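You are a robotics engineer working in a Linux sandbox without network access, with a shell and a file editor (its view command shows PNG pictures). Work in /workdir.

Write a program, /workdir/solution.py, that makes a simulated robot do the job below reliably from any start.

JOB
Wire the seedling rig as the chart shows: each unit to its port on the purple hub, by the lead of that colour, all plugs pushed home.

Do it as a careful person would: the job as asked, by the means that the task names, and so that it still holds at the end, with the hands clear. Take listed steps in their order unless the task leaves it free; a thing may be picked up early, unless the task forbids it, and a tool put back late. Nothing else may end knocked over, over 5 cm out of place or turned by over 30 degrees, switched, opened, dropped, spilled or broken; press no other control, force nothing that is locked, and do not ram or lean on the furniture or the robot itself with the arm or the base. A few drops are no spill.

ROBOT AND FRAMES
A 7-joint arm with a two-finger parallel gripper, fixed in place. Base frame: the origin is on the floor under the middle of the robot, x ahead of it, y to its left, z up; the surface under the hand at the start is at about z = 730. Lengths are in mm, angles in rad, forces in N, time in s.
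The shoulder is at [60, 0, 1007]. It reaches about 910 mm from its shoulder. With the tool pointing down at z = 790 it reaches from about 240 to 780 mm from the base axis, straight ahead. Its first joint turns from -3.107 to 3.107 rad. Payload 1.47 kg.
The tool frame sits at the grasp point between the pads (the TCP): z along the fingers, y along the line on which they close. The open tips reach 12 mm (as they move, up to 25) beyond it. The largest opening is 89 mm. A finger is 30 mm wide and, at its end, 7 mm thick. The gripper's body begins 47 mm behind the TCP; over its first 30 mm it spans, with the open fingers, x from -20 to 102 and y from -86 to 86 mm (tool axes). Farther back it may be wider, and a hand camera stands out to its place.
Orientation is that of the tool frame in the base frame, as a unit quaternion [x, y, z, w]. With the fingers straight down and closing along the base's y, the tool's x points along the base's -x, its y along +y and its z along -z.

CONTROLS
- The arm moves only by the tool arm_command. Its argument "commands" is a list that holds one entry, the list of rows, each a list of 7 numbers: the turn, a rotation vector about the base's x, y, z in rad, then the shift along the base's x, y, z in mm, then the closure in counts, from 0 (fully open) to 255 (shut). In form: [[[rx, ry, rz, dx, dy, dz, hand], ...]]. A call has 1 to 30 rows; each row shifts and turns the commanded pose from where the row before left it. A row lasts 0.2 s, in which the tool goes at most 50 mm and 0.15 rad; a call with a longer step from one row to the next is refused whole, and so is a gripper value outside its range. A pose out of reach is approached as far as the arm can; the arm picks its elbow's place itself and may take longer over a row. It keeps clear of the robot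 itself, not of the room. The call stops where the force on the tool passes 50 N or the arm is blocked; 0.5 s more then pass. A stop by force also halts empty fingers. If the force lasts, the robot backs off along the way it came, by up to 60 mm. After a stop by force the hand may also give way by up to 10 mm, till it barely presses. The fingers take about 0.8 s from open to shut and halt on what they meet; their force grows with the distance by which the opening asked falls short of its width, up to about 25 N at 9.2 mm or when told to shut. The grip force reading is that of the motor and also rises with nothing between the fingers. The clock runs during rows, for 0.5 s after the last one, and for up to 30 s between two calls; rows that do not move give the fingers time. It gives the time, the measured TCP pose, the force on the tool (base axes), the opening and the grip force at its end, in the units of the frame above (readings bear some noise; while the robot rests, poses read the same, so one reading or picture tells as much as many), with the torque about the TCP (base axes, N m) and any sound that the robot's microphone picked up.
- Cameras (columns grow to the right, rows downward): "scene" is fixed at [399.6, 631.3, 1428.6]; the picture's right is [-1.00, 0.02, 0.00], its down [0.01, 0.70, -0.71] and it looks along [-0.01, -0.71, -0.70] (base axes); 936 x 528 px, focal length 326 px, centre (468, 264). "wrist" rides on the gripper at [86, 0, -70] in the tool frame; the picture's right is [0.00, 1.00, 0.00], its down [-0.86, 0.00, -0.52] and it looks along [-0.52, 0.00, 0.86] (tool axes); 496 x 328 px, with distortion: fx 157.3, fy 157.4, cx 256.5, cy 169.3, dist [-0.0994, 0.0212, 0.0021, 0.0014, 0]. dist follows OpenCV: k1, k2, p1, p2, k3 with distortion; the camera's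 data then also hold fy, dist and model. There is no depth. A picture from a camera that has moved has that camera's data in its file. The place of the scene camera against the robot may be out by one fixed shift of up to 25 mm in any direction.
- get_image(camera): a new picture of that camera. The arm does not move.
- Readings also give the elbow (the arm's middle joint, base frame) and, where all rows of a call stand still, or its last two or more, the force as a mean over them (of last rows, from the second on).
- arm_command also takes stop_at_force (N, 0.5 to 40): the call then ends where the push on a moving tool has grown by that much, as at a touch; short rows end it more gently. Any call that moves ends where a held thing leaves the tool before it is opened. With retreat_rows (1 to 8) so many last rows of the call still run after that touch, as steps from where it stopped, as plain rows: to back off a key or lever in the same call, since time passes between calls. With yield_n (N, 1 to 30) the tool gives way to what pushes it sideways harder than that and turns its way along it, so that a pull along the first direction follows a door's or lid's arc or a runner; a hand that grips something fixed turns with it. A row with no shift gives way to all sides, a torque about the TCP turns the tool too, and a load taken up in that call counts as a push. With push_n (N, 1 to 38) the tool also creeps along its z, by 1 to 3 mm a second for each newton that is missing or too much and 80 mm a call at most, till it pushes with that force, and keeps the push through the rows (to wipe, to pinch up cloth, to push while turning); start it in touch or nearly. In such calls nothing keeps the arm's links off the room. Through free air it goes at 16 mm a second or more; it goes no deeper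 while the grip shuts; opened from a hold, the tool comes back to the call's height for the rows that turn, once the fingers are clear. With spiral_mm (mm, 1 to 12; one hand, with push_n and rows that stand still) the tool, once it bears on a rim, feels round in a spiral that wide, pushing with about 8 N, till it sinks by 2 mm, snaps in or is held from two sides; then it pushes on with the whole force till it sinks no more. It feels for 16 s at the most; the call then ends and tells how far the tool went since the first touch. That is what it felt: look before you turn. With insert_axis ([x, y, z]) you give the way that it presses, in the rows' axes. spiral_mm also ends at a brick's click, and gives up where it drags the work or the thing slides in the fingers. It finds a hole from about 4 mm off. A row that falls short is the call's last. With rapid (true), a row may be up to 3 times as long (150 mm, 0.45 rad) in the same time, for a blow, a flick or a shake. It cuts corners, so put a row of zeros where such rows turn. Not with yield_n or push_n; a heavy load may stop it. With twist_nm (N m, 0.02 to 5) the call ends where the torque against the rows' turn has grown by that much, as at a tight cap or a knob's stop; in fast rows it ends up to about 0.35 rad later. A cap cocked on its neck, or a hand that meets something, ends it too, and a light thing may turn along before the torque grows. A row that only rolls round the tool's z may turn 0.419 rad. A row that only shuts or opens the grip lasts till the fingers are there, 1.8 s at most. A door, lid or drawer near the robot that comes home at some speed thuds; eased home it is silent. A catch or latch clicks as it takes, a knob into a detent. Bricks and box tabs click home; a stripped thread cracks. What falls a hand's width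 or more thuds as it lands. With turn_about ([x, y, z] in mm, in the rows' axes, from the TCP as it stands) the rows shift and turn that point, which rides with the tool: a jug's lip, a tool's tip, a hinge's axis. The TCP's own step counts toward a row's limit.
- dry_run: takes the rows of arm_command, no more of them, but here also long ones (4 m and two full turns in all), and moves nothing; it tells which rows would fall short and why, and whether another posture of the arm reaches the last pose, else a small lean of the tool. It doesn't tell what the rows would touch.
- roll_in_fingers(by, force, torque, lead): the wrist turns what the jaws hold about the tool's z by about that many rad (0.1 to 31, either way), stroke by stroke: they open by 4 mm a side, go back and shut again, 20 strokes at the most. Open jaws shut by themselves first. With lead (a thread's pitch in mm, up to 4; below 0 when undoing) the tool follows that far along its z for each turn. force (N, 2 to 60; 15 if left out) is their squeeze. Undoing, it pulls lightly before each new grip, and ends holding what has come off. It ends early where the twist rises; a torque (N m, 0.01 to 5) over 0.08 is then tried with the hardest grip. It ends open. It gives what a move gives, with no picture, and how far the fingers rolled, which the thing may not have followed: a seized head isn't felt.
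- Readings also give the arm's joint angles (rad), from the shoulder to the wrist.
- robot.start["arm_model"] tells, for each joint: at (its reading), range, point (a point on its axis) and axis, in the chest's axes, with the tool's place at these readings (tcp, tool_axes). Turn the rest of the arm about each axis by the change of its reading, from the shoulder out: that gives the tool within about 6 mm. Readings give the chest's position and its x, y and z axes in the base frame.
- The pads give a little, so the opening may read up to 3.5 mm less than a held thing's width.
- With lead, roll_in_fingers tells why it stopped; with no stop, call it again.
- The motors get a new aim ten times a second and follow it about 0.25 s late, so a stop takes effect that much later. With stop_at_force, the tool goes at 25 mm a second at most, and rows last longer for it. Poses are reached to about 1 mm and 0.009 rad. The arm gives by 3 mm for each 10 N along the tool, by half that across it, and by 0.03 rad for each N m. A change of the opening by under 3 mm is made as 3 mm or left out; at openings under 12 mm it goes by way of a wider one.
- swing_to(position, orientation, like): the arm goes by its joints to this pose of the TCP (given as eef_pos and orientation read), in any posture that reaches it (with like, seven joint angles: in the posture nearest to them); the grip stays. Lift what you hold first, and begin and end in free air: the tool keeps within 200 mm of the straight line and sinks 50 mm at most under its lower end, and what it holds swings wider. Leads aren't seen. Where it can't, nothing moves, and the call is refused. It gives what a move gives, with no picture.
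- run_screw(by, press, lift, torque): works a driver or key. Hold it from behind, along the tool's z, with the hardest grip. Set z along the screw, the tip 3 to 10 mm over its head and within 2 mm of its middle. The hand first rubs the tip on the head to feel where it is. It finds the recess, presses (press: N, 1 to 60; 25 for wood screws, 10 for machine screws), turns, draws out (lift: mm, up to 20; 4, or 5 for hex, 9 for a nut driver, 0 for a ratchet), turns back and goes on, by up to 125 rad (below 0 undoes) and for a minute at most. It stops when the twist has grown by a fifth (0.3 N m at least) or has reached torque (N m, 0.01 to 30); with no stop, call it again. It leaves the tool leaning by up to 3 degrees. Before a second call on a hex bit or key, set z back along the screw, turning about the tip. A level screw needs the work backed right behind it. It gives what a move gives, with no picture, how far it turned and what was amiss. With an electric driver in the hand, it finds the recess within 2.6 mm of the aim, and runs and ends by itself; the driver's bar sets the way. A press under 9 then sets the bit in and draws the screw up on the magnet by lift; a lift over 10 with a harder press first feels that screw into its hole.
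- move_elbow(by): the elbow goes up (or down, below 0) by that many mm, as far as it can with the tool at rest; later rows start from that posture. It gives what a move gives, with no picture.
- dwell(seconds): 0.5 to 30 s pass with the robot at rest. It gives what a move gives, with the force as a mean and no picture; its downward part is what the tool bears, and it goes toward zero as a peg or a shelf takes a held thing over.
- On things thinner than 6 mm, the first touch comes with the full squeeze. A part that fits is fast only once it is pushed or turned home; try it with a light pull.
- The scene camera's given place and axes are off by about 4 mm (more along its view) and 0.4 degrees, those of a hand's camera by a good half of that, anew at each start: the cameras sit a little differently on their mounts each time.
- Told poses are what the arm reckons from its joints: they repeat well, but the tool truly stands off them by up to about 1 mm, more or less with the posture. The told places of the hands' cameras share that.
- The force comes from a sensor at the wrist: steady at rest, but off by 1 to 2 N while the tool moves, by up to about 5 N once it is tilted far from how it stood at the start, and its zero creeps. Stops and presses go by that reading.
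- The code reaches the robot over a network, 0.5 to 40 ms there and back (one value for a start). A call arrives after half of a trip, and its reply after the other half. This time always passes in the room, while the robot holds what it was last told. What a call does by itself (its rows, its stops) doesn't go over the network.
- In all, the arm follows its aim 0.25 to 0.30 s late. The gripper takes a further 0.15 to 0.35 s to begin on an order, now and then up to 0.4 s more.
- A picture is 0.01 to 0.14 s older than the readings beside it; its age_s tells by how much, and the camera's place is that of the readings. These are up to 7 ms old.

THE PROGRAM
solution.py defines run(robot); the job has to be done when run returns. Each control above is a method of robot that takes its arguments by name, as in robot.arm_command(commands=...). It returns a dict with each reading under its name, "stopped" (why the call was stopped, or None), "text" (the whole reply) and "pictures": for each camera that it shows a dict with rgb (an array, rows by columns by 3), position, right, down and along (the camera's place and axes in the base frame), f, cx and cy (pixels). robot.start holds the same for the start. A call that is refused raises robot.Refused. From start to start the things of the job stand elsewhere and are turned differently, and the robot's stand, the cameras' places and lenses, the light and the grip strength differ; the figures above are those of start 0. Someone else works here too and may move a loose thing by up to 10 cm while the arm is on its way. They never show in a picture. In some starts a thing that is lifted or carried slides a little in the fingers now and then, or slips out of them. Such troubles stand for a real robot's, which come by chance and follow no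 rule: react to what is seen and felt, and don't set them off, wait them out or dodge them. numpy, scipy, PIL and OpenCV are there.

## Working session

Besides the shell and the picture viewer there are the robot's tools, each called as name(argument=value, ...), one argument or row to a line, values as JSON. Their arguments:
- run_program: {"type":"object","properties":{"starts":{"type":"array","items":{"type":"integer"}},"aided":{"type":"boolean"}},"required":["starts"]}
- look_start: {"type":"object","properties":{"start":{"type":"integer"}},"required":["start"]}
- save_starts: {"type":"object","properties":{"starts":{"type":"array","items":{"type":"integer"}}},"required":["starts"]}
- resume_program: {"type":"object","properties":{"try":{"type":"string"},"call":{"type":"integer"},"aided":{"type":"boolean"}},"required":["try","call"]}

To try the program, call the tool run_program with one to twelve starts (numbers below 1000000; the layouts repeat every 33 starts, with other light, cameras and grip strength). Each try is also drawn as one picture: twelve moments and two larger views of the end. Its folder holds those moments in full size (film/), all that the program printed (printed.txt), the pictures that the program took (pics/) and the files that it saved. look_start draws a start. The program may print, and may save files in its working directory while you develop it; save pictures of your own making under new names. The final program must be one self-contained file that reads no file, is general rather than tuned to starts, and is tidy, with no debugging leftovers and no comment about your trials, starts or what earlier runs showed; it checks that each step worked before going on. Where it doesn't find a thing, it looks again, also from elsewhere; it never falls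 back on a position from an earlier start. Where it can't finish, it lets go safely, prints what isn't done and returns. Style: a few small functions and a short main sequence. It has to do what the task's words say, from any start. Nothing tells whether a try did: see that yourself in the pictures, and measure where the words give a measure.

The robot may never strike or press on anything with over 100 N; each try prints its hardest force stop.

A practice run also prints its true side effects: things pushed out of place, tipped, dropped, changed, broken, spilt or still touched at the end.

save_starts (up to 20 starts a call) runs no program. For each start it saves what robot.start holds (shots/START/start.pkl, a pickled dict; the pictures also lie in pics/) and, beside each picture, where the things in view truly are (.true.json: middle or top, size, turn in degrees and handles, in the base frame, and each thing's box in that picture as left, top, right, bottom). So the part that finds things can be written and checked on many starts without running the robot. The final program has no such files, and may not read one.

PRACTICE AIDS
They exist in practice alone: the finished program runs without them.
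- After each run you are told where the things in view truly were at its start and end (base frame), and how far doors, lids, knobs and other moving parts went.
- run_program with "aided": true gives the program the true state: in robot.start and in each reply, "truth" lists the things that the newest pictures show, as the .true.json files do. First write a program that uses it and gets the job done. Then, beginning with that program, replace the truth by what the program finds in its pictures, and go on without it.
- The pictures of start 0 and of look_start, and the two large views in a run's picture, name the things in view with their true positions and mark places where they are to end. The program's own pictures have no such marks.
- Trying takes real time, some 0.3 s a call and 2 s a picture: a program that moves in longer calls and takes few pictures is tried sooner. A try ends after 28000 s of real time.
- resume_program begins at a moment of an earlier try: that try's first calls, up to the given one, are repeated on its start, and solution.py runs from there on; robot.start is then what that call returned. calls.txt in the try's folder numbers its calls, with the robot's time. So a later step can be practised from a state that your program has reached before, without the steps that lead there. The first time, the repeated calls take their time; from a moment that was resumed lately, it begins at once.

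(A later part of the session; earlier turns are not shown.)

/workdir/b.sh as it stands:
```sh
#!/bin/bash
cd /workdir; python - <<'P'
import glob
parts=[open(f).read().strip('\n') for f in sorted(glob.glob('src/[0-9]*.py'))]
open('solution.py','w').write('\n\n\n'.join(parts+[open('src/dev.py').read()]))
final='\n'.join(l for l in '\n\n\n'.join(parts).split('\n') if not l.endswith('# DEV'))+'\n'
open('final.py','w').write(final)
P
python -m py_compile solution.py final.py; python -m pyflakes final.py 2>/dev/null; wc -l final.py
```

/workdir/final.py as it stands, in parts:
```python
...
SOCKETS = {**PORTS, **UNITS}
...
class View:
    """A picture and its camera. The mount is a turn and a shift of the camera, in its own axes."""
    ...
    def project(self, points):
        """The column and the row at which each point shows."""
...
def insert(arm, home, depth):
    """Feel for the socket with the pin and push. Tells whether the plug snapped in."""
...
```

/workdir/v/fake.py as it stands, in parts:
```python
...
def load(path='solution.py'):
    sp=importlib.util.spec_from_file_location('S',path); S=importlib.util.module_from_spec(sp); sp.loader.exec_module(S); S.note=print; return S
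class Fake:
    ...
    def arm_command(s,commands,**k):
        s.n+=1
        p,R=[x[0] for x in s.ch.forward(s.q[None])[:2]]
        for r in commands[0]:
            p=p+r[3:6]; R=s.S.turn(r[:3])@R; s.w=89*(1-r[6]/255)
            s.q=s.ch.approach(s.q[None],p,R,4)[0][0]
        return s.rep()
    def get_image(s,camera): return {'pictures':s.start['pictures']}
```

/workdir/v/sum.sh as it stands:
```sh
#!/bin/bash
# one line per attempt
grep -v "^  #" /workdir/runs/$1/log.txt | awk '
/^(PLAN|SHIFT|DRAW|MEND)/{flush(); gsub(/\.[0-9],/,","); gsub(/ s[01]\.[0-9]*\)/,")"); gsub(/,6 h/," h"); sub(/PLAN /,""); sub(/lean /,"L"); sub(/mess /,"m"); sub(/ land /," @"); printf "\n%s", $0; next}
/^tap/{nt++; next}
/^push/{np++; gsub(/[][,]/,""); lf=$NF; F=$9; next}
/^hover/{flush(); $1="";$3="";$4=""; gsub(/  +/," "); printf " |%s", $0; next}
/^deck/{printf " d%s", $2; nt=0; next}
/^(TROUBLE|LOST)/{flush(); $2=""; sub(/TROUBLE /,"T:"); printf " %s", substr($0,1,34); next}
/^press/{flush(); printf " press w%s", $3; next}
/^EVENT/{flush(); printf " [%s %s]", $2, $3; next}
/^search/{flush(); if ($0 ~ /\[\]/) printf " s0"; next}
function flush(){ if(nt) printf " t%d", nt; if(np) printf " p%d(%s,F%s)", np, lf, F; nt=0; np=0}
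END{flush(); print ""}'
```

```bash
cd /workdir && cat > v/pl.sh <<'E'
#!/bin/bash
# push log after the n-th hover: v/pl.sh RUN picidx
awk -v k="$2" '/^hover/{on=($2==k)} /^(PLAN|SHIFT|search|OVERVIEW|DRAW)/{on=0} on&&/^push/{gsub(/[][,]/,""); printf "%s:(%s %s %s) ", $NF,$7,$8,$9; next} on&&!/^  #/{print ""; printf "%s ", substr($0,1,110)}END{print ""}' /workdir/runs/$1/log.txt
E
chmod +x v/pl.sh; v/pl.sh 013_start1 53; v/pl.sh 013_start1 74;  v/pl.sh 013_start1 43; v/pl.sh 013_start1 114; v/pl.sh 013_start14 11; v/pl.sh 013_start30 11
```

```text
hover 53 [2.84, -0.91] err(a-0.2 b0.3 z-0.2 tilt1 dir-0.1) 
tap [-0.0, 0.55, 0.24] 
deck -0.2 
tap [-0.6, -0.01, -2.1] 13.9:(-0.1 0.0 0.0) 13.4:(-0.1 -0.3 0.7) 12.8:(-0.4 -0.4 2.1) 12.3:(1.0 0.2 2.9) 11.6:(-1.2 -0.5 4.7) 11.4:(-0.2 -0.1 5.1) 8.7:(1.7 -0.1 2.3) 8.6:(0.3 -0.4 5.0) 8.2:(-0.7 -0.6 6.8) 7.6:(-1.4 -0.7 8.4) 7.6:(-1.4 -0.7 8.4) 7.4:(-0.5 -0.6 9.6) 7.1:(-1.4 -1.0 11.4) 6.7:(-1.9 -1.0 12.7) 6.7:(-0.3 -0.4 12.5) 6.4:(-1.8 -1.0 15.7) 6.4:(-2.0 -0.8 15.8) 6.4:(-0.3 -0.3 15.1) 6.2:(-2.0 -0.7 18.6) 6.2:(0.2 0.0 17.8) 6.1:(-0.8 -0.3 19.5) 6.0:(-1.7 -0.6 21.2) 
press B 6.8 [0.0, 0.1, -0.0] 11.8:(0.0 0.1 -0.0) 11.8:(-0.7 -0.1 2.2) 11.8:(-1.7 -0.6 5.6) 11.8:(-1.3 -0.4 6.8) 11.8:(-0.5 -0.3 8.1) 11.8:(-0.9 -0.4 9.7) 11.1:(-1.3 -0.8 11.8) 10.8:(-1.1 -0.7 13.3) 10.5:(-1.4 -0.9 14.8) 9.5:(-0.2 -0.1 14.7) 9.5:(-0.5 -0.1 16.3) 9.4:(-1.3 -0.4 18.2) 9.4:(-1.5 -0.9 19.6) 9.3:(-1.1 -0.4 20.5) 8.8:(-1.0 -0.3 22.7) 8.7:(-0.8 -1.4 23.4) 8.3:(-2.2 -1.2 26.0) 8.3:(-1.0 -1.4 25.8) 8.1:(-0.2 0.2 26.5) 7.5:(-0.5 -0.0 27.3) 6.7:(-0.8 -0.9 28.6) 6.7:(-1.8 -0.3 29.9) 6.6:(-1.0 -1.1 32.5) 6.5:(-1.8 -0.7 34.2) 
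TROUBLE green the plug did not snap in 

hover 74 [2.84, -0.66]  
tap [-0.1, 0.08, -2.29] 
deck 2.3 
tap [-0.55, -0.2, 0.2] 
tap [0.63, -0.6, -1.6] 10.4:(0.3 -0.8 0.9) 10.5:(0.7 -1.8 2.4) 9.8:(-0.5 -1.5 3.7) 9.2:(-1.2 -1.4 5.3) 8.9:(-0.2 -1.5 6.7) 8.8:(-1.3 -1.5 8.5) 8.8:(-1.3 -1.5 8.5) 8.8:(-1.2 -1.4 8.5) 8.7:(0.3 -1.2 10.1) 8.7:(-1.1 -1.2 12.0) 8.6:(-0.0 -1.1 12.9) 8.5:(-1.7 -0.6 14.5) 7.9:(-1.2 -1.0 15.5) 7.7:(-2.1 -1.1 17.3) 7.5:(-0.9 -0.8 18.2) 7.4:(-1.8 -0.8 19.8) 6.8:(-0.9 -0.7 20.2) 
press FAN 7.3 [0.1, 0.0, -0.0] 11.9:(0.1 0.0 -0.0) 11.9:(-0.6 -0.1 2.0) 11.9:(0.2 0.4 4.6) 11.9:(-1.8 0.1 6.2) 11.9:(-0.5 -0.6 7.5) 11.8:(-0.8 -0.7 8.9) 11.5:(-2.0 -0.7 11.2) 11.5:(-0.7 -0.3 11.0) 11.4:(-1.0 -0.2 12.3) 11.3:(-1.5 -0.2 13.6) 11.1:(-1.0 0.2 15.8) 10.9:(-1.5 0.3 17.1) 10.8:(-2.0 0.3 18.4) 10.7:(-0.4 -0.3 19.3) 10.8:(-0.8 -0.2 20.8) 10.7:(-2.0 0.5 22.3) 10.6:(-1.7 0.0 23.5) 10.1:(-1.4 -0.1 24.7) 9.9:(-1.9 0.1 25.9) 9.5:(-3.2 0.2 27.1) 9.3:(-0.9 -0.1 26.7) 9.3:(-1.4 -0.1 28.1) 9.2:(-2.0 -0.1 29.4) 9.0:(-1.9 0.2 32.1) 8.9:(-2.1 0.3 33.4) 
TROUBLE white the plug did not snap in 

hover 43 [2.84, -0.91] err(a0.4 b-0.0 z-1.0 tilt0 dir-0.0) 
tap [-0.49, 0.88, 0.64] 
deck -0.6 
tap [0.83, -0.46, -3.2] 12.8:(0.2 -0.2 0.5) 12.8:(-0.4 -0.5 2.5) 12.3:(0.7 0.1 3.0) 11.5:(-1.2 -0.8 4.9) 10.9:(-0.5 -0.9 6.4) 8.5:(0.8 0.3 2.9) 8.1:(0.3 -0.1 4.7) 7.8:(-0.7 0.2 6.3) 7.4:(-1.0 -1.0 7.9) 6.9:(-1.4 -0.4 9.4) 6.9:(-1.4 -0.4 9.4) 6.6:(-1.2 -0.9 10.5) 6.4:(-0.2 -0.1 11.4) 6.0:(-0.7 -0.1 13.0) 5.2:(-1.2 -0.6 14.5) 2.9:(0.4 0.3 12.2) 3.0:(-1.3 0.4 14.2) 2.9:(-2.7 -1.2 18.0) 2.9:(-0.5 -0.4 17.1) 2.9:(-1.4 -0.7 19.0) 2.8:(-1.1 -0.6 21.8) 
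press A 6.0 [0.2, -0.0, 0.0] 12.1:(0.2 -0.0 0.0) 12.1:(-0.3 -0.2 2.3) 12.1:(-1.2 -0.7 5.5) 12.1:(-0.6 -0.7 6.7) 
EVENT #395 snap  11.9:(-0.8 -0.9 7.8) 

hover 114 [3.69, -0.79] err(a-0.6 b-0.2 z-0.3 tilt2 dir-0.1) 
tap [0.13, -0.47, -0.13] 
deck 0.1 
tap [0.63, 0.41, -1.5] 14.5:(0.9 -0.4 0.3) 14.5:(1.4 0.2 1.9) 13.1:(2.1 -0.5 1.5) 13.0:(1.4 -1.4 2.5) 12.1:(0.6 -0.8 3.3) 11.3:(-0.4 -0.8 5.2) 11.0:(-0.8 -0.8 6.1) 8.6:(1.8 -0.5 2.8) 8.1:(-0.7 -0.8 5.5) 7.7:(0.0 -0.4 6.7) 7.2:(-0.6 -0.5 8.2) 7.2:(-0.6 -0.5 8.2) 6.6:(-1.5 -0.6 10.1) 6.2:(-1.1 0.0 11.5) 5.7:(-1.2 -0.0 13.1) 5.6:(-1.1 -0.7 13.4) 5.4:(0.0 -0.4 14.0) 
EVENT #1102 snap  2.6:(-0.8 -0.6 13.8) 

hover 11 [2.29, -0.91] err(a-0.4 b0.6 z-0.1 tilt1 dir0.0) 
tap [0.84, 0.42, -0.3] 
deck 0.3 
tap [-0.01, -0.35, -3.5] 12.5:(0.2 -0.3 1.3) 12.4:(-0.4 -0.0 2.7) 12.1:(-0.0 -0.2 3.7) 11.0:(-1.3 0.9 5.7) 10.8:(0.1 0.8 6.1) 8.3:(-0.3 -1.0 5.2) 7.9:(0.3 0.2 6.4) 7.3:(-0.1 0.7 8.0) 6.5:(-0.8 0.9 10.7) 6.5:(-0.8 0.9 10.7) 6.4:(-0.1 0.4 10.6) 6.2:(-0.7 0.7 12.9) 5.5:(0.6 -0.5 13.4) 
EVENT #53  stopped in row 1: the force on the tool passed its limit at 50 N (the readings are from after the s 3.5:(0.7 0.1 1.1) 3.5:(-0.4 0.2 3.4) 3.4:(-2.8 0.8 9.3) 3.4:(-0.9 -0.6 7.8) 3.4:(-1.8 -0.3 10.7) 3.4:(-3.1 1.3 16.1) 3.3:(-1.4 -0.2 15.1) 3.3:(-2.4 0.2 17.4) 3.3:(-0.3 0.4 18.2) 3.2:(-1.6 0.7 21.1) 
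press C 6.1 [0.3, 0.0, 0.0] 12.4:(0.3 0.0 0.0) 12.3:(-0.7 0.3 4.7) 12.3:(-0.9 0.1 6.3) 12.2:(-1.2 0.1 7.6) 
EVENT #77 snap  11.2:(-0.5 0.6 7.7) 

hover 11 [2.84, -0.91] err(a-1.4 b-1.5 z-0.3 tilt1 dir0.0) 
tap [0.49, 0.34, 0.11] 
deck -0.1 
tap [-0.48, 0.42, -3.1] 12.9:(0.0 0.2 0.8) 12.9:(-0.7 -0.0 2.7) 12.2:(-0.7 -0.0 4.0) 11.5:(-0.1 -0.2 4.7) 11.0:(-0.6 0.8 6.4) 8.7:(0.3 0.0 3.3) 8.1:(-0.8 -0.2 5.6) 7.7:(-0.8 0.6 7.0) 7.3:(-0.4 -0.5 8.4) 7.3:(-0.4 -0.5 8.4) 6.9:(-0.8 0.2 9.8) 6.4:(-1.2 0.1 11.7) 6.2:(-0.9 -0.2 13.5) 5.9:(-1.7 -0.5 15.4) 5.5:(-1.3 -0.3 17.1) 5.4:(-2.0 -0.7 19.0) 5.4:(-2.2 -0.8 18.8) 5.3:(-1.4 -1.0 20.0) 5.1:(-1.7 -0.0 21.8) 
press C 6.8 [0.3, 0.1, 0.2] 12.1:(0.3 0.1 0.2) 12.1:(-0.1 -0.2 2.7) 12.1:(-0.6 -0.3 4.6) 12.1:(-1.6 0.5 7.8) 12.1:(-1.5 0.4 9.1) 12.1:(-0.8 0.4 10.0) 12.0:(-2.3 -1.0 13.7) 12.0:(-0.6 -0.2 13.1) 12.0:(-1.1 0.0 14.8) 11.9:(-0.7 -0.4 17.2) 11.8:(-1.8 -0.4 19.2) 11.8:(-1.0 -0.5 20.3) 11.7:(-1.8 -0.8 22.1) 11.7:(-0.5 0.1 22.7) 11.5:(-1.3 0.0 24.7) 11.4:(-0.6 -0.3 25.7) 11.0:(-1.1 -0.3 27.1) 9.4:(-0.9 -0.3 27.0) 
EVENT #85 snap stopped in row 1: the force on the tool passed its limit at 50 N (the readings are from after t 4.2:(0.4 -0.3 1.3) 
```

```bash
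cd /workdir && cat > v/seat.py <<'E'
import pickle,sys,numpy as np
sys.path.insert(0,'/workdir')
import final as S
d=pickle.load(open(f'runs/{sys.argv[1]}/data.pkl','rb'))
for i in map(int,sys.argv[2:]):
    e=d['log'][i]; out=[]
    for t in e['truth'] or []:
        if t['name'].endswith('plug'):
            c=(np.array(t['centre'])-d['origin'])@d['frame']
            n=min(S.SOCKETS,key=lambda n:np.linalg.norm(S.SOCKETS[n][:2]-c[:2]))
            if np.linalg.norm(S.SOCKETS[n][:2]-c[:2])<12 and c[2]<75: out.append(f"{n}:{t['name'].split()[0]} {np.round(c-S.SOCKETS[n],1).tolist()} t{t.get('tilt')}")
    print(i,e['n'],'; '.join(out))
E
python v/seat.py 013_start1 56 57 60 70 77 78 140; grep -n "press B" -B3 runs/013_start1/log.txt | cut -c1-200; python - <<'E'
import pickle
d=pickle.load(open('/workdir/runs/013_start1/data.pkl','rb'))
for t in d['log'][140]['truth']:
    print(t)
E
```

```text
56 605 SOIL:red [0.9, -0.8, 12.0] t1; C:red [0.6, -0.5, 11.0] t0; A:yellow [0.6, -0.8, 12.0] t0; LIGHT:yellow [0.8, -0.9, 11.0] t0; B:green [0.6, -0.6, 15.0] t1
57 609 SOIL:red [0.9, -0.8, 12.0] t1; C:red [0.6, -0.5, 11.0] t0; A:yellow [0.6, -0.8, 12.0] t0; LIGHT:yellow [0.8, -0.9, 11.0] t0; B:green [0.6, -0.6, 15.0] t1
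60 625 SOIL:red [0.9, -0.8, 12.0] t1; C:red [0.6, -0.5, 11.0] t0; A:yellow [0.6, -0.8, 12.0] t0; LIGHT:yellow [0.8, -0.9, 11.0] t0; B:green [0.6, -0.6, 15.0] t1
70 656 SOIL:red [0.9, -0.8, 12.0] t1; C:red [0.6, -0.5, 11.0] t0; A:yellow [0.6, -0.8, 12.0] t0; LIGHT:yellow [0.8, -0.9, 11.0] t0; B:green [0.6, -0.6, 15.0] t1
77 773 SOIL:red [0.9, -0.8, 12.0] t1; C:red [0.6, -0.5, 11.0] t0; A:yellow [0.6, -0.8, 12.0] t0; LIGHT:yellow [0.8, -0.9, 11.0] t0; B:green [0.6, -0.6, 15.0] t1
78 788 SOIL:red [0.9, -0.8, 12.0] t1; C:red [0.6, -0.5, 11.0] t0; A:yellow [0.6, -0.8, 12.0] t0; LIGHT:yellow [0.8, -0.9, 11.0] t0; B:green [0.6, -0.6, 15.0] t1
140 1286 SOIL:red [0.9, -0.8, 12.0] t0; C:red [-0.1, -1.2, 11.0] t1; A:yellow [0.6, -0.8, 12.0] t0; LIGHT:yellow [0.8, -0.9, 11.0] t0; AIR:blue [0.8, -1.1, 11.0] t1; D:blue [-0.1, -1.0, 12.0] t1; B:green [0.6, -0.6, 15.0] t0; PUMP:black [0.1, -0.6, 13.0] t3; P2:black [-0.1, -0.7, 13.0] t2
858-  #554 arm_c 1  t 675.2 real 950 [354.3, 498.2, 828.2] F [0.4, -0.1, 0.1] w 23.7 q [0.44, 0.64, 0.72, 1.74, -0.51, 0.95, -2.28]  
859-  #555 arm_c 3  t 676.4 real 950 [354.2, 498.2, 828.2] F [0.38, -0.11, 0.13] w 23.7 q [0.44, 0.64, 0.72, 1.74, -0.51, 0.95, -2.28]  
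860-  #556 arm_c 1  t 677.7 real 952 [354.2, 498.2, 828.1] F [0.33, 0.0, 0.12] w 6.8 q [0.44, 0.64, 0.72, 1.74, -0.51, 0.95, -2.28]  
861:press B 6.8 [0.0, 0.1, -0.0]
{'name': 'red lead', 'centre': [363.0, 567.0, 787.0], 'corners': [[387.0, 464.0, 821.0], [387.0, 464.0, 821.0], [385.0, 632.0, 798.0], [339.0, 642.0, 805.0]], 'top_z': 829.0}
{'name': 'red plug', 'centre': [339.0, 643.0, 782.0], 'size': [12.0, 12.0, 50.0], 'yaw': 32.0, 'tilt': 0, 'foot_top_z': [757.0, 807.0]}
{'name': 'red plug', 'centre': [386.0, 466.0, 781.0], 'size': [12.0, 12.0, 50.0], 'yaw': -26.0, 'tilt': 1, 'foot_top_z': [756.0, 806.0]}
{'name': 'yellow lead', 'centre': [359.0, 539.0, 792.0], 'corners': [[314.0, 500.0, 773.0], [381.0, 490.0, 783.0], [406.0, 602.0, 808.0], [399.0, 601.0, 823.0]], 'top_z': 824.0}
{'name': 'yellow plug', 'centre': [324.0, 529.0, 782.0], 'size': [12.0, 12.0, 50.0], 'yaw': 115.0, 'tilt': 0, 'foot_top_z': [757.0, 807.0]}
{'name': 'yellow plug', 'centre': [390.0, 592.0, 781.0], 'size': [12.0, 12.0, 50.0], 'yaw': -58.0, 'tilt': 0, 'foot_top_z': [756.0, 806.0]}
{'name': 'blue lead', 'centre': [383.0, 506.0, 823.0], 'corners': [[313.0, 490.0, 816.0], [417.0, 435.0, 809.0], [441.0, 548.0, 832.0], [322.0, 515.0, 819.0]], 'top_z': 837.0}
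{'name': 'blue plug', 'centre': [441.0, 541.0, 781.0], 'size': [12.0, 12.0, 50.0], 'yaw': 122.0, 'tilt': 1, 'foot_top_z': [756.0, 806.0]}
{'name': 'blue plug', 'centre': [417.0, 435.0, 782.0], 'size': [12.0, 12.0, 50.0], 'yaw': 160.0, 'tilt': 1, 'foot_top_z': [757.0, 807.0]}
{'name': 'green lead', 'centre': [375.0, 610.0, 790.0], 'corners': [[325.0, 647.0, 786.0], [355.0, 498.0, 808.0], [456.0, 620.0, 744.0], [362.0, 682.0, 805.0]], 'top_z': 831.0}
{'name': 'green plug', 'centre': [355.0, 498.0, 785.0], 'size': [12.0, 12.0, 50.0], 'yaw': 121.0, 'tilt': 0, 'foot_top_z': [760.0, 810.0]}
{'name': 'green plug', 'centre': [476.0, 611.0, 738.0], 'size': [12.0, 12.0, 50.0], 'yaw': -114.0, 'tilt': 76, 'foot_top_z': [726.0, 750.0]}
{'name': 'black lead', 'centre': [554.0, 414.0, 800.0], 'corners': [[478.0, 372.0, 817.0], [591.0, 405.0, 820.0], [595.0, 432.0, 761.0], [478.0, 372.0, 813.0]], 'top_z': 842.0}
{'name': 'black plug', 'centre': [542.0, 439.0, 783.0], 'size': [12.0, 12.0, 46.0], 'yaw': -68.0, 'tilt': 3, 'foot_top_z': [760.0, 807.0]}
{'name': 'black plug', 'centre': [479.0, 373.0, 783.0], 'size': [12.0, 12.0, 46.0], 'yaw': 117.0, 'tilt': 2, 'foot_top_z': [760.0, 806.0]}
{'name': 'white lead', 'centre': [326.0, 472.0, 769.0], 'corners': [[184.0, 499.0, 732.0], [448.0, 404.0, 804.0], [455.0, 436.0, 809.0], [195.0, 515.0, 737.0]], 'top_z': 822.0}
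```

```bash
cd /workdir && cat v/show.py; python v/show.py 013_start1 2 53 74 100 56; ls runs/013_start1 runs/013_start1/film | head -40
```

```text
import pickle,sys,cv2,numpy as np
run=sys.argv[1]; idx=[int(a) for a in sys.argv[3:]]; cols=int(sys.argv[2])
D=pickle.load(open(f'/workdir/runs/{run}/data.pkl','rb'))
ims=[]
for i in idx or range(len(D['log'])):
    im=np.ascontiguousarray(D['log'][i]['pic']['rgb'][...,::-1]).astype(np.uint8)
    if im.shape[1]!=496: im=cv2.resize(im,(496,328))
    cv2.putText(im,f"{i} #{D['log'][i]['n']}",(3,14),0,0.5,(255,0,255),1); ims.append(im)
while len(ims)%cols: ims.append(np.zeros_like(ims[0]))
cv2.imwrite('/workdir/v/a.png',np.vstack([np.hstack(ims[i:i+cols]) for i in range(0,len(ims),cols)]))
runs/013_start1:
calls.txt
data.pkl
film
film.png
log.txt
pics
printed.txt
solution.py

runs/013_start1/film:
00_0s.png
01_52s.png
02_109s.png
03_178s.png
04_280s.png
05_426s.png
06_634s.png
07_787s.png
08_944s.png
09_1136s.png
10_1401s.png
11_1669s.png
```

View /workdir/v/a.png

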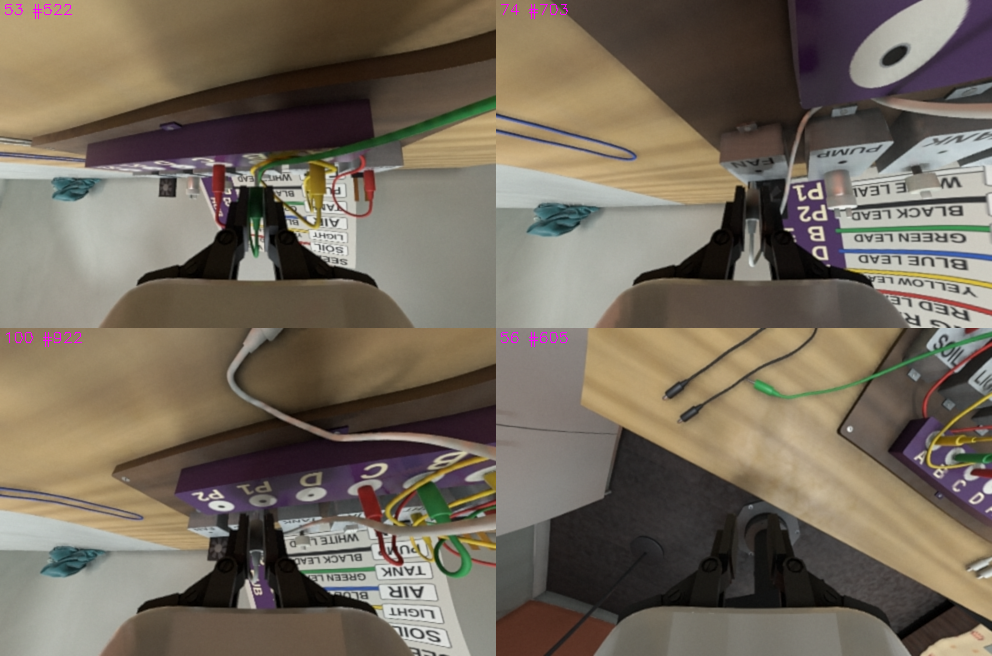

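```bash
cd /workdir && cat > v/zoom.py <<'E'
import pickle,sys,cv2,numpy as np
sys.path.insert(0,'/workdir')
import final as S
# zoom.py RUN:idx:SOCKET ...
ims=[]
for a in sys.argv[1:]:
    run,i,n=a.split(':'); D=pickle.load(open(f'/workdir/runs/{run}/data.pkl','rb')); e=D['log'][int(i)]
    v=S.View(e['pic'],D['origin'],D['frame'],D['mount'] if e['cam']=='wrist' else np.zeros(6))
    c,r=v.project(S.SOCKETS[n]+[0,0,8]); h=40
    im=cv2.getRectSubPix(np.ascontiguousarray(e['pic']['rgb'][...,::-1]).astype(np.uint8),(2*h,2*h),(float(c),float(r)))
    im=cv2.resize(im,(330,330),interpolation=cv2.INTER_CUBIC); cv2.putText(im,a[4:],(3,14),0,0.5,(255,0,255),1); ims.append(im)
while len(ims)%3: ims.append(np.zeros_like(ims[0]))
cv2.imwrite('/workdir/v/a.png',np.vstack([np.hstack(ims[i:i+3]) for i in range(0,len(ims),3)]))
E
grep OVERVIEW runs/013_start1/log.txt | tr '\n' ' '; python v/zoom.py 013_start1:53:B 013_start1:74:FAN 013_start1:100:P1 013_start1:68:B 013_start1:58:B 013_start1:110:B
```

```text
OVERVIEW red 39 OVERVIEW yellow 49 OVERVIEW green 67 OVERVIEW white 110 OVERVIEW blue 118 OVERVIEW black 128 OVERVIEW green 138 OVERVIEW white 142 OVERVIEW green 152 
```

View /workdir/v/a.png

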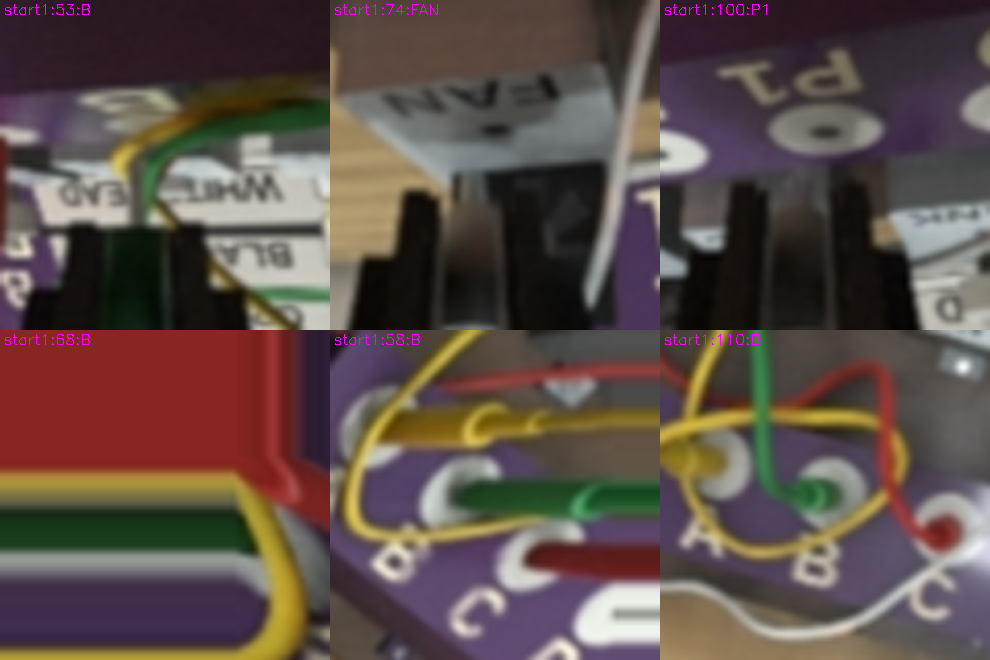

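```bash
cd /workdir && grep -n "^hover" runs/013_start0/log.txt | tail -2; v/pl.sh 013_start0 $(grep "^hover" runs/013_start0/log.txt | tail -1 | cut -d' ' -f2); grep -n "press B" -B14 runs/013_start0/log.txt | cut -c1-150;  v/pl.sh 013_start7 $(grep "^hover" runs/013_start7/log.txt | tail -1 | cut -d' ' -f2)
```

```text
273:hover 24 [3.44, -0.56] err(a-0.4 b-0.3 z-0.5 tilt2 dir-0.2)
347:hover 29 [3.44, -0.56] err(a0.4 b-0.3 z-1.1 tilt2 dir0.0)

hover 29 [3.44, -0.56] err(a0.4 b-0.3 z-1.1 tilt2 dir0.0) 
tap [-0.01, -0.23, 0.57] 
deck -0.6 
tap [0.37, -0.2, -2.8] 13.2:(0.8 -0.0 0.7) 13.0:(1.5 -1.5 2.0) 12.1:(2.5 -1.0 1.8) 12.1:(0.9 -0.6 3.0) 9.3:(1.2 0.1 2.2) 8.8:(-0.1 -0.3 4.0) 8.5:(-0.2 -0.5 5.2) 8.0:(-1.0 -0.1 6.7) 7.4:(-0.9 -0.1 8.8) 7.4:(-0.9 -0.1 8.8) 6.9:(-1.2 -0.1 10.8) 6.8:(0.2 -0.1 10.7) 6.3:(-0.5 -0.7 12.4) 5.9:(-1.6 -0.5 15.0) 5.5:(-0.7 -0.1 16.2) 3.8:(-0.3 0.2 15.4) 3.5:(-0.9 -0.0 16.8) 2.8:(-1.3 0.1 19.1) 2.2:(-1.3 1.7 20.8) 
press B 6.5 [-0.0, 0.1, 0.0] 12.2:(-0.0 0.1 0.0) 12.2:(-0.4 -0.0 2.6) 12.2:(0.0 0.1 6.4) 12.2:(-0.1 0.3 9.0) 12.2:(-0.4 -0.9 10.9) 12.0:(-0.8 0.2 15.1) 11.6:(-1.3 -0.3 17.0) 11.5:(-0.4 -0.0 19.7) 11.4:(-0.6 -0.6 21.4) 11.4:(0.7 -0.6 23.5) 11.3:(0.2 -0.5 25.9) 11.3:(0.0 -0.6 27.9) 9.8:(-0.5 -0.8 28.4) 8.5:(0.8 1.1 27.8) 6.9:(-0.5 -0.3 28.2) 6.3:(-0.7 -0.0 29.8) 6.1:(0.3 0.2 31.7) 5.9:(-0.1 -0.0 33.5) 
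TROUBLE green the plug did not snap in 
LOST green no loose plug was found 
388-push [-20.17, 59.27, 73.24, -2.85, -0.59] [-1.3, 0.1, 19.1] left 2.8
389-  #253 arm_c 1  t 344.8 real 453 [433.3, 44.7, 802.6] F [-1.7, 2.1, 20.2] w 12.0 q [0.35, 0.07, -0.47, 2.96, -0.55, -0.5, -2.98]  
390-push [-20.27, 59.27, 72.64, -2.85, -0.59] [-1.3, 1.7, 20.8] left 2.2
391-  #254 arm_c 1  t 345.6 real 454 [432.4, 44.6, 802.8] F [4.4, 0.9, 4.4] w 12.0 q [0.35, 0.04, -0.47, 2.96, -0.55, -0.46, -2.98]  
392-  #255 arm_c 1  t 346.4 real 456 [432.4, 44.6, 803.0] F [3.4, 0.3, 1.3] w 12.0 q [0.35, 0.04, -0.47, 2.96, -0.56, -0.45, -2.97]  
393-  #256 arm_c 1  t 347.1 real 457 [432.5, 44.6, 803.1] F [2.2, 0.5, 2.0] w 12.0 q [0.35, 0.04, -0.47, 2.96, -0.56, -0.44, -2.97]  
394-  #257 arm_c 1  t 347.9 real 459 [432.4, 44.6, 803.3] F [3.0, 0.6, 0.2] w 12.0 q [0.35, 0.03, -0.47, 2.96, -0.57, -0.43, -2.96]  
395-  #258 arm_c 1  t 349.0 real 461 [431.9, 44.6, 803.0] F [0.88, 0.44, -0.23] w 24.0 q [0.35, 0.03, -0.47, 2.96, -0.56, -0.43, -2.97]  
396-  #259 arm_c 5 {'stop_at_force': 12} t 352.3 real 465 [452.7, 51.9, 827.4] F [-0.3, 0.1, 0.0] w 24.0 q [1.03, 0.89, -1.33, 2.0, -2.16, -1.13, -1.0
397-  #260 arm_c 1  t 353.0 real 466 [454.2, 52.1, 828.6] F [-0.4, 0.3, -0.4] w 24.0 q [1.03, 0.89, -1.33, 1.99, -2.16, -1.13, -1.03]  
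398-  #261 arm_c 1  t 353.8 real 467 [452.9, 50.9, 828.3] F [-0.3, 0.0, -0.3] w 24.0 q [1.02, 0.88, -1.32, 2.0, -2.16, -1.13, -1.04]  
399-  #262 arm_c 1  t 354.6 real 467 [454.3, 51.3, 828.7] F [-0.5, 0.1, -0.4] w 24.0 q [1.03, 0.89, -1.33, 1.99, -2.16, -1.13, -1.03]  
400-  #263 arm_c 3  t 355.7 real 468 [454.2, 51.3, 828.5] F [-0.44, 0.32, -0.22] w 24.0 q [1.03, 0.89, -1.33, 1.99, -2.16, -1.13, -1.03]  
401-  #264 arm_c 1  t 357.1 real 469 [454.1, 51.4, 828.5] F [-0.47, 0.42, -0.22] w 6.5 q [1.03, 0.89, -1.33, 1.99, -2.16, -1.13, -1.03]  
402:press B 6.5 [-0.0, 0.1, 0.0]

hover 40 [2.84, -0.91] err(a-0.7 b-0.5 z0.4 tilt1 dir0.0) 
tap [0.39, -0.1, 0.09] 
deck -0.1 
tap [0.08, -0.66, -1.6] 14.4:(-0.2 -0.4 0.3) 14.5:(-0.0 -1.2 2.7) 14.4:(-0.5 -1.6 4.5) 11.9:(0.2 -1.7 3.7) 11.7:(0.9 -1.3 4.2) 10.4:(1.8 -0.3 3.0) 8.4:(1.2 -0.3 3.2) 7.5:(-1.6 -1.0 7.4) 7.4:(-0.6 -0.2 7.8) 7.0:(-0.7 -1.1 9.2) 7.0:(-0.7 -1.1 9.2) 6.2:(-0.3 -0.5 10.7) 5.9:(-1.0 -0.5 12.7) 5.4:(-1.8 -0.7 14.6) 5.0:(-1.0 -0.9 15.9) 3.1:(-0.8 0.4 15.2) 3.1:(-2.1 0.3 18.1) 3.1:(-2.0 -1.2 20.1) 
press B 5.9 [0.1, -0.1, -0.1] 11.8:(0.1 -0.1 -0.1) 11.8:(-0.4 -0.0 2.5) 11.8:(-0.7 0.1 4.4) 11.7:(-0.9 0.2 7.9) 
EVENT #417 snap  10.5:(0.2 -0.6 7.6) 
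LOST green no loose plug was found 
```

```bash
cd /workdir && cat > v/exp_head.py <<'E'
import numpy as np
class R:
    def __init__(s, robot, closure):
        s.r=robot; s.s=robot.start; s.c=closure; s.heard=""
    @property
    def p(s): return np.array(s.s["eef_pos"])
    @property
    def F(s): return np.array(s.s.get("mean force", s.s["ft_force"]))
    def rows(s, rows, tag="", **k):
        s.s=s.r.arm_command(commands=[[[*map(float,r), s.c] for r in rows]], **k)
        s.heard+=str(s.s.get("heard",""))
        if tag or s.s.get("heard") : print(tag, s.p.tolist(), "F", s.F.tolist(), "w", s.s["grip_width"], s.s.get("heard",""), (s.s["stopped"] or "")[:60])
    def sh(s, d, n=1, tag="", **k): s.rows([[0,0,0,*(np.array(d)/n)]]*n, tag, **k)
    def grip(s, w, tag="grip"):
        s.c=int(round(255*(1-w/89))); s.sh([0,0,0],1,tag)
    def truth(s, colour):
        t=s.r.get_image(camera="scene")["truth"]
        print("   truth", [(a["centre"],a.get("tilt"),a.get("yaw")) for a in t if a["name"]==colour+" plug" and np.linalg.norm(np.array(a["centre"])[:2]-s.p[:2])<40])
    def press(s, f, step=0.7):
        for _ in range(40):
            if s.F[2]>f or "snap" in s.heard: break
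            s.sh([0,0,-step])
        s.sh([0,0,0],2,"pressed")
E
cat v/exp_head.py > solution.py; cat >> solution.py <<'E'
def run(robot):
    r=R(robot,255); r.truth("green")
    r.press(14); r.truth("green")
    for rad in (1.0,2.0):
        r.sh([rad,0,0],1,"out")
        for a in np.arange(8)*np.pi/4:
            b=a+np.pi/4
            r.sh([rad*(np.cos(b)-np.cos(a)),rad*(np.sin(b)-np.sin(a)),0],1,"circ")
        r.sh([-rad,0,0],1,"in"); r.truth("green")
        if "snap" in r.heard: return
    r.press(16)
    for by in (0.3,0.3,-0.3,-0.3,-0.3,-0.3,0.3,0.3):
        r.rows([[0,0,by/3,0,0,0]]*3,"twist")
    r.truth("green")
E
```

```text
(no output)
```

resume_program(
  try="013_start1",
  call=556,
  aided=true,
)

```text
start 1: the program ran to its end; ended at 714 s after 50 calls; force stops 0; side effects: seedling green lead a is still touched; seedling green lead is still touched; picture: runs/014_start1/film.png
truly, at the start (base frame, mm): red lead middle [202.0, 557.0, 732.0]; red plug middle [186.0, 477.0, 736.0], turned 123.0 degrees; red plug middle [207.0, 446.0, 736.0], turned 123.0 degrees; yellow lead middle [535.0, 264.0, 738.0]; yellow plug middle [411.0, 278.0, 736.0], turned 102.0 degrees; yellow plug middle [419.0, 240.0, 736.0], turned 101.0 degrees; blue lead middle [689.0, 175.0, 732.0]; blue plug middle [634.0, 64.0, 736.0], turned 163.0 degrees; blue plug middle [671.0, 53.0, 736.0], turned 163.0 degrees; green lead middle [218.0, 610.0, 739.0]; green plug middle [123.0, 534.0, 736.0], turned 137.0 degrees; green plug middle [151.0, 509.0, 736.0], turned 137.0 degrees; black lead middle [112.0, 702.0, 732.0]; black plug middle [-9.0, 692.0, 736.0], turned 104.0 degrees; black plug middle [0.0, 656.0, 736.0], turned 104.0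 degrees; white lead middle [589.0, 284.0, 732.0]
truly, at the end (base frame, mm): red lead middle [363.0, 568.0, 790.0]; red plug middle [339.0, 643.0, 782.0], turned 32.0 degrees; red plug middle [386.0, 467.0, 781.0], turned -25.0 degrees; yellow lead middle [358.0, 542.0, 790.0]; yellow plug middle [324.0, 529.0, 782.0], turned 115.0 degrees; yellow plug middle [390.0, 592.0, 781.0], turned -58.0 degrees; blue lead middle [689.0, 175.0, 732.0]; blue plug middle [634.0, 64.0, 736.0], turned 163.0 degrees; blue plug middle [671.0, 53.0, 736.0], turned 163.0 degrees; green lead middle [320.0, 520.0, 787.0]; green plug middle [355.0, 499.0, 785.0], turned 112.0 degrees; green plug middle [141.0, 554.0, 736.0], turned 86.0 degrees; black lead middle [112.0, 702.0, 732.0]; black plug middle [-9.0, 692.0, 736.0], turned 104.0 degrees; black plug middle [0.0, 656.0, 736.0], turned 104.0 degrees; white lead middle [589.0, 284.0, 732.0]
   truth [([354.0, 498.0, 786.0], 2, 113.0)]
pressed [355.3, 499.6, 827.8] F [-0.75, -3.18, 14.57] w 7.3  
   truth [([355.0, 499.0, 786.0], 3, 113.0)]
out [355.4, 499.7, 827.8] F [-0.8, -3.4, 14.7] w 7.3  
circ [355.8, 500.1, 827.8] F [-1.1, -4.6, 15.3] w 7.3  
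circ [355.7, 500.2, 827.8] F [-0.7, -5.6, 15.9] w 7.3  
circ [355.7, 500.1, 827.8] F [0.0, -4.0, 15.0] w 7.3  
circ [355.6, 500.0, 827.8] F [0.8, -2.4, 14.0] w 7.3  
circ [355.6, 500.0, 827.8] F [0.8, -2.5, 14.0] w 7.3  
circ [355.7, 499.9, 827.8] F [0.1, -1.8, 14.0] w 7.3  
circ [355.7, 499.9, 827.8] F [0.1, -1.8, 14.1] w 7.3  
circ [355.8, 500.0, 827.8] F [-0.9, -3.5, 15.0] w 7.3  
in [355.8, 500.0, 827.8] F [-0.9, -3.6, 15.0] w 7.3  
   truth [([355.0, 499.0, 786.0], 4, 113.0)]
out [355.9, 500.0, 827.8] F [-1.8, -3.5, 14.9] w 7.3  
circ [356.1, 500.3, 827.8] F [-1.6, -5.1, 16.0] w 7.3  
circ [356.0, 500.4, 827.7] F [-0.8, -5.7, 16.1] w 7.3  
circ [355.9, 500.4, 827.7] F [0.8, -4.3, 15.1] w 7.3  
circ [355.7, 500.2, 827.7] F [1.6, -2.7, 14.2] w 7.3  
circ [355.0, 499.5, 827.6] F [1.7, -0.3, 13.4] w 7.3  
circ [355.0, 499.2, 827.6] F [1.0, 0.5, 13.0] w 7.3  
circ [355.7, 499.6, 827.4] F [-2.0, -2.5, 14.5] w 7.3  
circ [356.0, 500.0, 827.4] F [-2.3, -4.8, 15.7] w 7.3  
in [355.8, 500.0, 827.4] F [-0.3, -4.3, 15.0] w 7.3  
   truth [([355.0, 499.0, 786.0], 4, 113.0)]
pressed [355.8, 500.1, 827.4] F [-0.45, -5.1, 16.54] w 7.3  
twist [356.2, 500.0, 827.2] F [-0.9, -3.8, 16.6] w 7.3  
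twist [356.2, 499.8, 827.0] F [0.4, -2.7, 15.9] w 7.3  
twist [355.7, 499.9, 826.8] F [-0.4, -3.2, 14.7] w 7.3  
twist [355.4, 500.2, 826.9] F [-0.5, -3.6, 15.0] w 7.3  
twist [355.7, 500.0, 826.7] F [-0.9, -3.8, 15.0] w 7.3  
twist [355.6, 500.0, 826.6] F [-0.7, -3.5, 14.5] w 7.3  
twist [355.7, 499.8, 826.4] F [-0.6, -4.0, 14.9] w 7.3  
twist [355.6, 499.9, 826.0] F [-0.6, -3.8, 15.0] w 7.3  
   truth [([355.0, 499.0, 785.0], 3, 112.0)]
```

```bash
cd /workdir && cat v/exp_head.py > solution.py; cat >> solution.py <<'E'
import cv2
def run(robot):
    r=R(robot,255); r.grip(50); ims=[]
    def pic():
        p=robot.get_image(camera="wrist")["pictures"]["wrist"]
        d=np.array([354.5,498.5,775])-np.array(p["position"]); x,y,z=[d@np.array(p[k]) for k in ("right","down","along")]
        im=cv2.getRectSubPix(np.ascontiguousarray(p["rgb"][...,::-1]).astype(np.uint8),(60,60),(float(p["cx"]+p["f"]*x/z),float(p["cy"]+p["f"]*y/z)))
        ims.append(cv2.resize(im,(330,330),interpolation=cv2.INTER_CUBIC))
    pic()
    for k in range(5):
        r.rows([[0,0,-0.35,0,0,0]]*3,"turn"); pic()
    cv2.imwrite("side.png",np.vstack([np.hstack(ims[:3]),np.hstack(ims[3:])]))
E
```

```text
(no output)
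```

resume_program(
  try="013_start1",
  call=556,
  aided=true,
)

```text
start 1: the program ran to its end; ended at 685 s after 12 calls; force stops 0; side effects: seedling red lead is still touched; seedling green lead is still touched; picture: runs/015_start1/film.png
truly, at the start (base frame, mm): red lead middle [202.0, 557.0, 732.0]; red plug middle [186.0, 477.0, 736.0], turned 123.0 degrees; red plug middle [207.0, 446.0, 736.0], turned 123.0 degrees; yellow lead middle [535.0, 264.0, 738.0]; yellow plug middle [411.0, 278.0, 736.0], turned 102.0 degrees; yellow plug middle [419.0, 240.0, 736.0], turned 101.0 degrees; blue lead middle [689.0, 175.0, 732.0]; blue plug middle [634.0, 64.0, 736.0], turned 163.0 degrees; blue plug middle [671.0, 53.0, 736.0], turned 163.0 degrees; green lead middle [218.0, 610.0, 739.0]; green plug middle [123.0, 534.0, 736.0], turned 137.0 degrees; green plug middle [151.0, 509.0, 736.0], turned 137.0 degrees; black lead middle [112.0, 702.0, 732.0]; black plug middle [-9.0, 692.0, 736.0], turned 104.0 degrees; black plug middle [0.0, 656.0, 736.0], turned 104.0 degrees; white lead middle [589.0, 284.0, 732.0]
truly, at the end (base frame, mm): red lead middle [365.0, 566.0, 790.0]; red plug middle [339.0, 643.0, 782.0], turned 32.0 degrees; red plug middle [386.0, 466.0, 781.0], turned -26.0 degrees; yellow lead middle [361.0, 541.0, 792.0]; yellow plug middle [324.0, 529.0, 782.0], turned 118.0 degrees; yellow plug middle [390.0, 592.0, 781.0], turned -58.0 degrees; blue lead middle [689.0, 175.0, 732.0]; blue plug middle [634.0, 64.0, 736.0], turned 163.0 degrees; blue plug middle [671.0, 53.0, 736.0], turned 163.0 degrees; green lead middle [303.0, 508.0, 803.0]; green plug middle [354.0, 498.0, 786.0], turned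 111.0 degrees; green plug middle [154.0, 535.0, 738.0], turned -108.0 degrees; black lead middle [112.0, 702.0, 732.0]; black plug middle [-9.0, 692.0, 736.0], turned 104.0 degrees; black plug middle [0.0, 656.0, 736.0], turned 104.0 degrees; white lead middle [589.0, 284.0, 732.0]
grip [354.3, 498.2, 827.9] F [0.46, -0.27, 0.02] w 49.1  
turn [354.6, 497.6, 828.3] F [0.0, -0.4, 0.0] w 49.1  
turn [354.8, 497.6, 828.1] F [0.0, 0.2, 0.0] w 49.7  
turn [355.1, 497.7, 828.4] F [0.3, -0.7, 0.0] w 49.1  
turn [355.0, 497.3, 828.6] F [0.2, -0.7, 0.2] w 49.7  
turn [355.3, 497.9, 828.0] F [0.4, -0.2, 0.1] w 49.7
```

View /workdir/runs/015_start1/side.png

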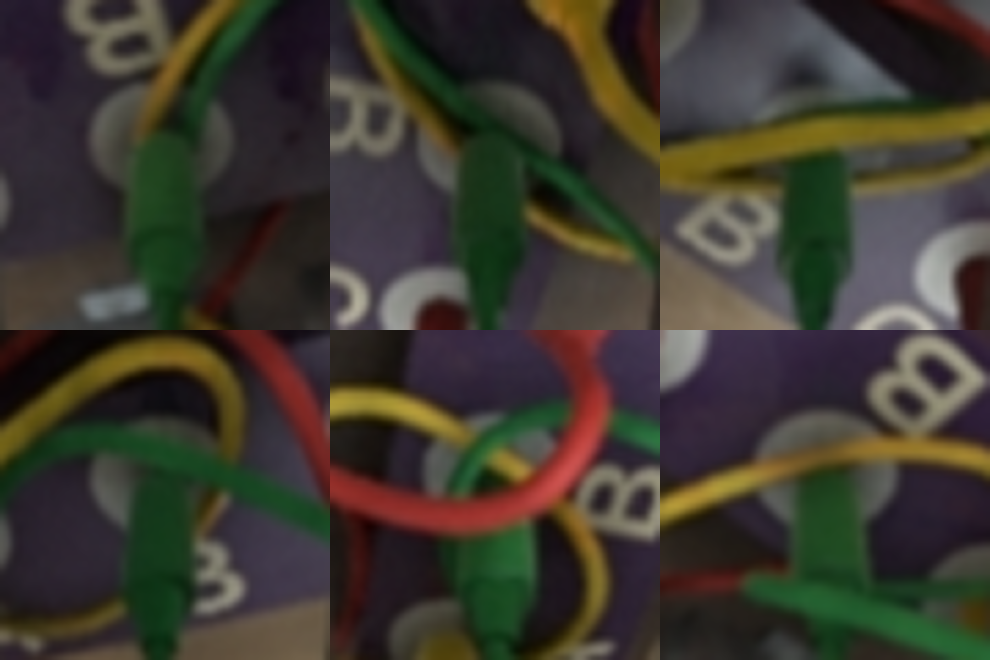

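```bash
cd /workdir && ./b.sh >/dev/null; for s in 5 12 21; do v/sum.sh 013_start$s | grep -E "^(red C|blue D|green B).*\|" | cut -c1-170; grep OVERVIEW runs/013_start$s/log.txt | tr '\n' ' '; echo; done; for s in 30 15 24 0; do grep OVERVIEW runs/013_start$s/log.txt | tr '\n' ' '; echo; done
```

```text
red C (-96,251 h2.53) L52 m0.0 @282.0 | 11 err(a-0.1 b-0.2 z1.3 tilt0 dir0.0) d1.8 t1 p17(4.0,F13.9) [#58 snap] p1(3.2,F16.3)
green B (-0,371 h3.12) L30 m0.0 @-194.0 | 29 err(a-0.9 b-0.4 z-1.2 tilt2 dir-0.1) d-0.8 t1 p15(5.5,F14.9) [#250 snap] p1(3.0,F12.5)
blue D (-47,-451 h-2.48) L58 m0.0 @238.0 | 53 err(a-1.3 b0.5 z-0.0 tilt1 dir-0.1) d0.1 t1 p15(5.1,F11.0) [#479 snap] p1(1.6,F9.7)
OVERVIEW red 15 OVERVIEW yellow 25 OVERVIEW green 35 OVERVIEW white 49 OVERVIEW blue 57 OVERVIEW black 68 
red C (-154,189 h-2.59) L58 m0.0 @282.0 | 11 err(a-1.2 b0.4 z0.3 tilt1 dir0.0) d0.2 t3 p16(5.3,F13.8) [#62 snap] p1(1.3,F8.5)
green B (-114,362 h-3.01) L58 m0.0 @-194.0 | 29 err(a0.4 b-0.1 z0.4 tilt5 dir-0.2) d0.5 t11 p18(4.8,F18.5) [#272 snap] p1(0.0,F11.5)
blue D (-153,-382 h-2.49) L58 m0.0 @238.0 | 45 err(a0.0 b1.2 z0.7 tilt1 dir-0.0) d0.7 t1 p23(-0.6,F21.8) press w5.9 p9(10.9,F15.1) [#498 snap] p1(10.1,F16.3)
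OVERVIEW red 15 OVERVIEW yellow 25 OVERVIEW green 33 OVERVIEW white 41 OVERVIEW blue 51 OVERVIEW black 59 
red C (-102,191 h2.71) L38 m0.0 @-238.0 | 11 err(a-0.6 b-0.3 z-0.6 tilt2 dir0.1) d-1.0 t1 p13(5.5,F14.6) [#58 snap] p1(2.5,F11.4)
green B (-97,320 h2.92) L58 m0.0 @-194.0 | 32 err(a-0.1 b-0.3 z1.1 tilt1 dir0.0) d0.8 t1 p19(2.8,F19.2) [#363 snap] p1(1.4,F21.4)
blue D (-156,-426 h-2.72) L58 m0.0 @238.0 | 50 err(a-1.0 b0.4 z0.6 tilt0 dir-0.0) d0.8 t1 p16(5.7,F15.3) [#557 snap] p1(1.9,F8.3)
OVERVIEW red 15 OVERVIEW yellow 28 OVERVIEW green 38 OVERVIEW white 46 OVERVIEW blue 54 OVERVIEW black 62 
OVERVIEW red 15 OVERVIEW yellow 25 OVERVIEW green 33 OVERVIEW white 41 OVERVIEW blue 55 OVERVIEW black 63 
OVERVIEW red 17 OVERVIEW yellow 29 OVERVIEW green 37 OVERVIEW white 45 OVERVIEW blue 53 OVERVIEW black 63 OVERVIEW black 73 OVERVIEW black 83 
OVERVIEW red 15 OVERVIEW yellow 23 OVERVIEW green 31 OVERVIEW white 41 OVERVIEW blue 50 
OVERVIEW red 17 OVERVIEW yellow 25 
```

```bash
cd /workdir && python v/zoom.py 013_start5:11:C 013_start30:11:C 013_start15:49:D 013_start5:15:C 013_start30:15:C 013_start15:53:D 013_start12:51:D 013_start21:38:B 013_start24:31:TANK
```

```text
(no output)
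```

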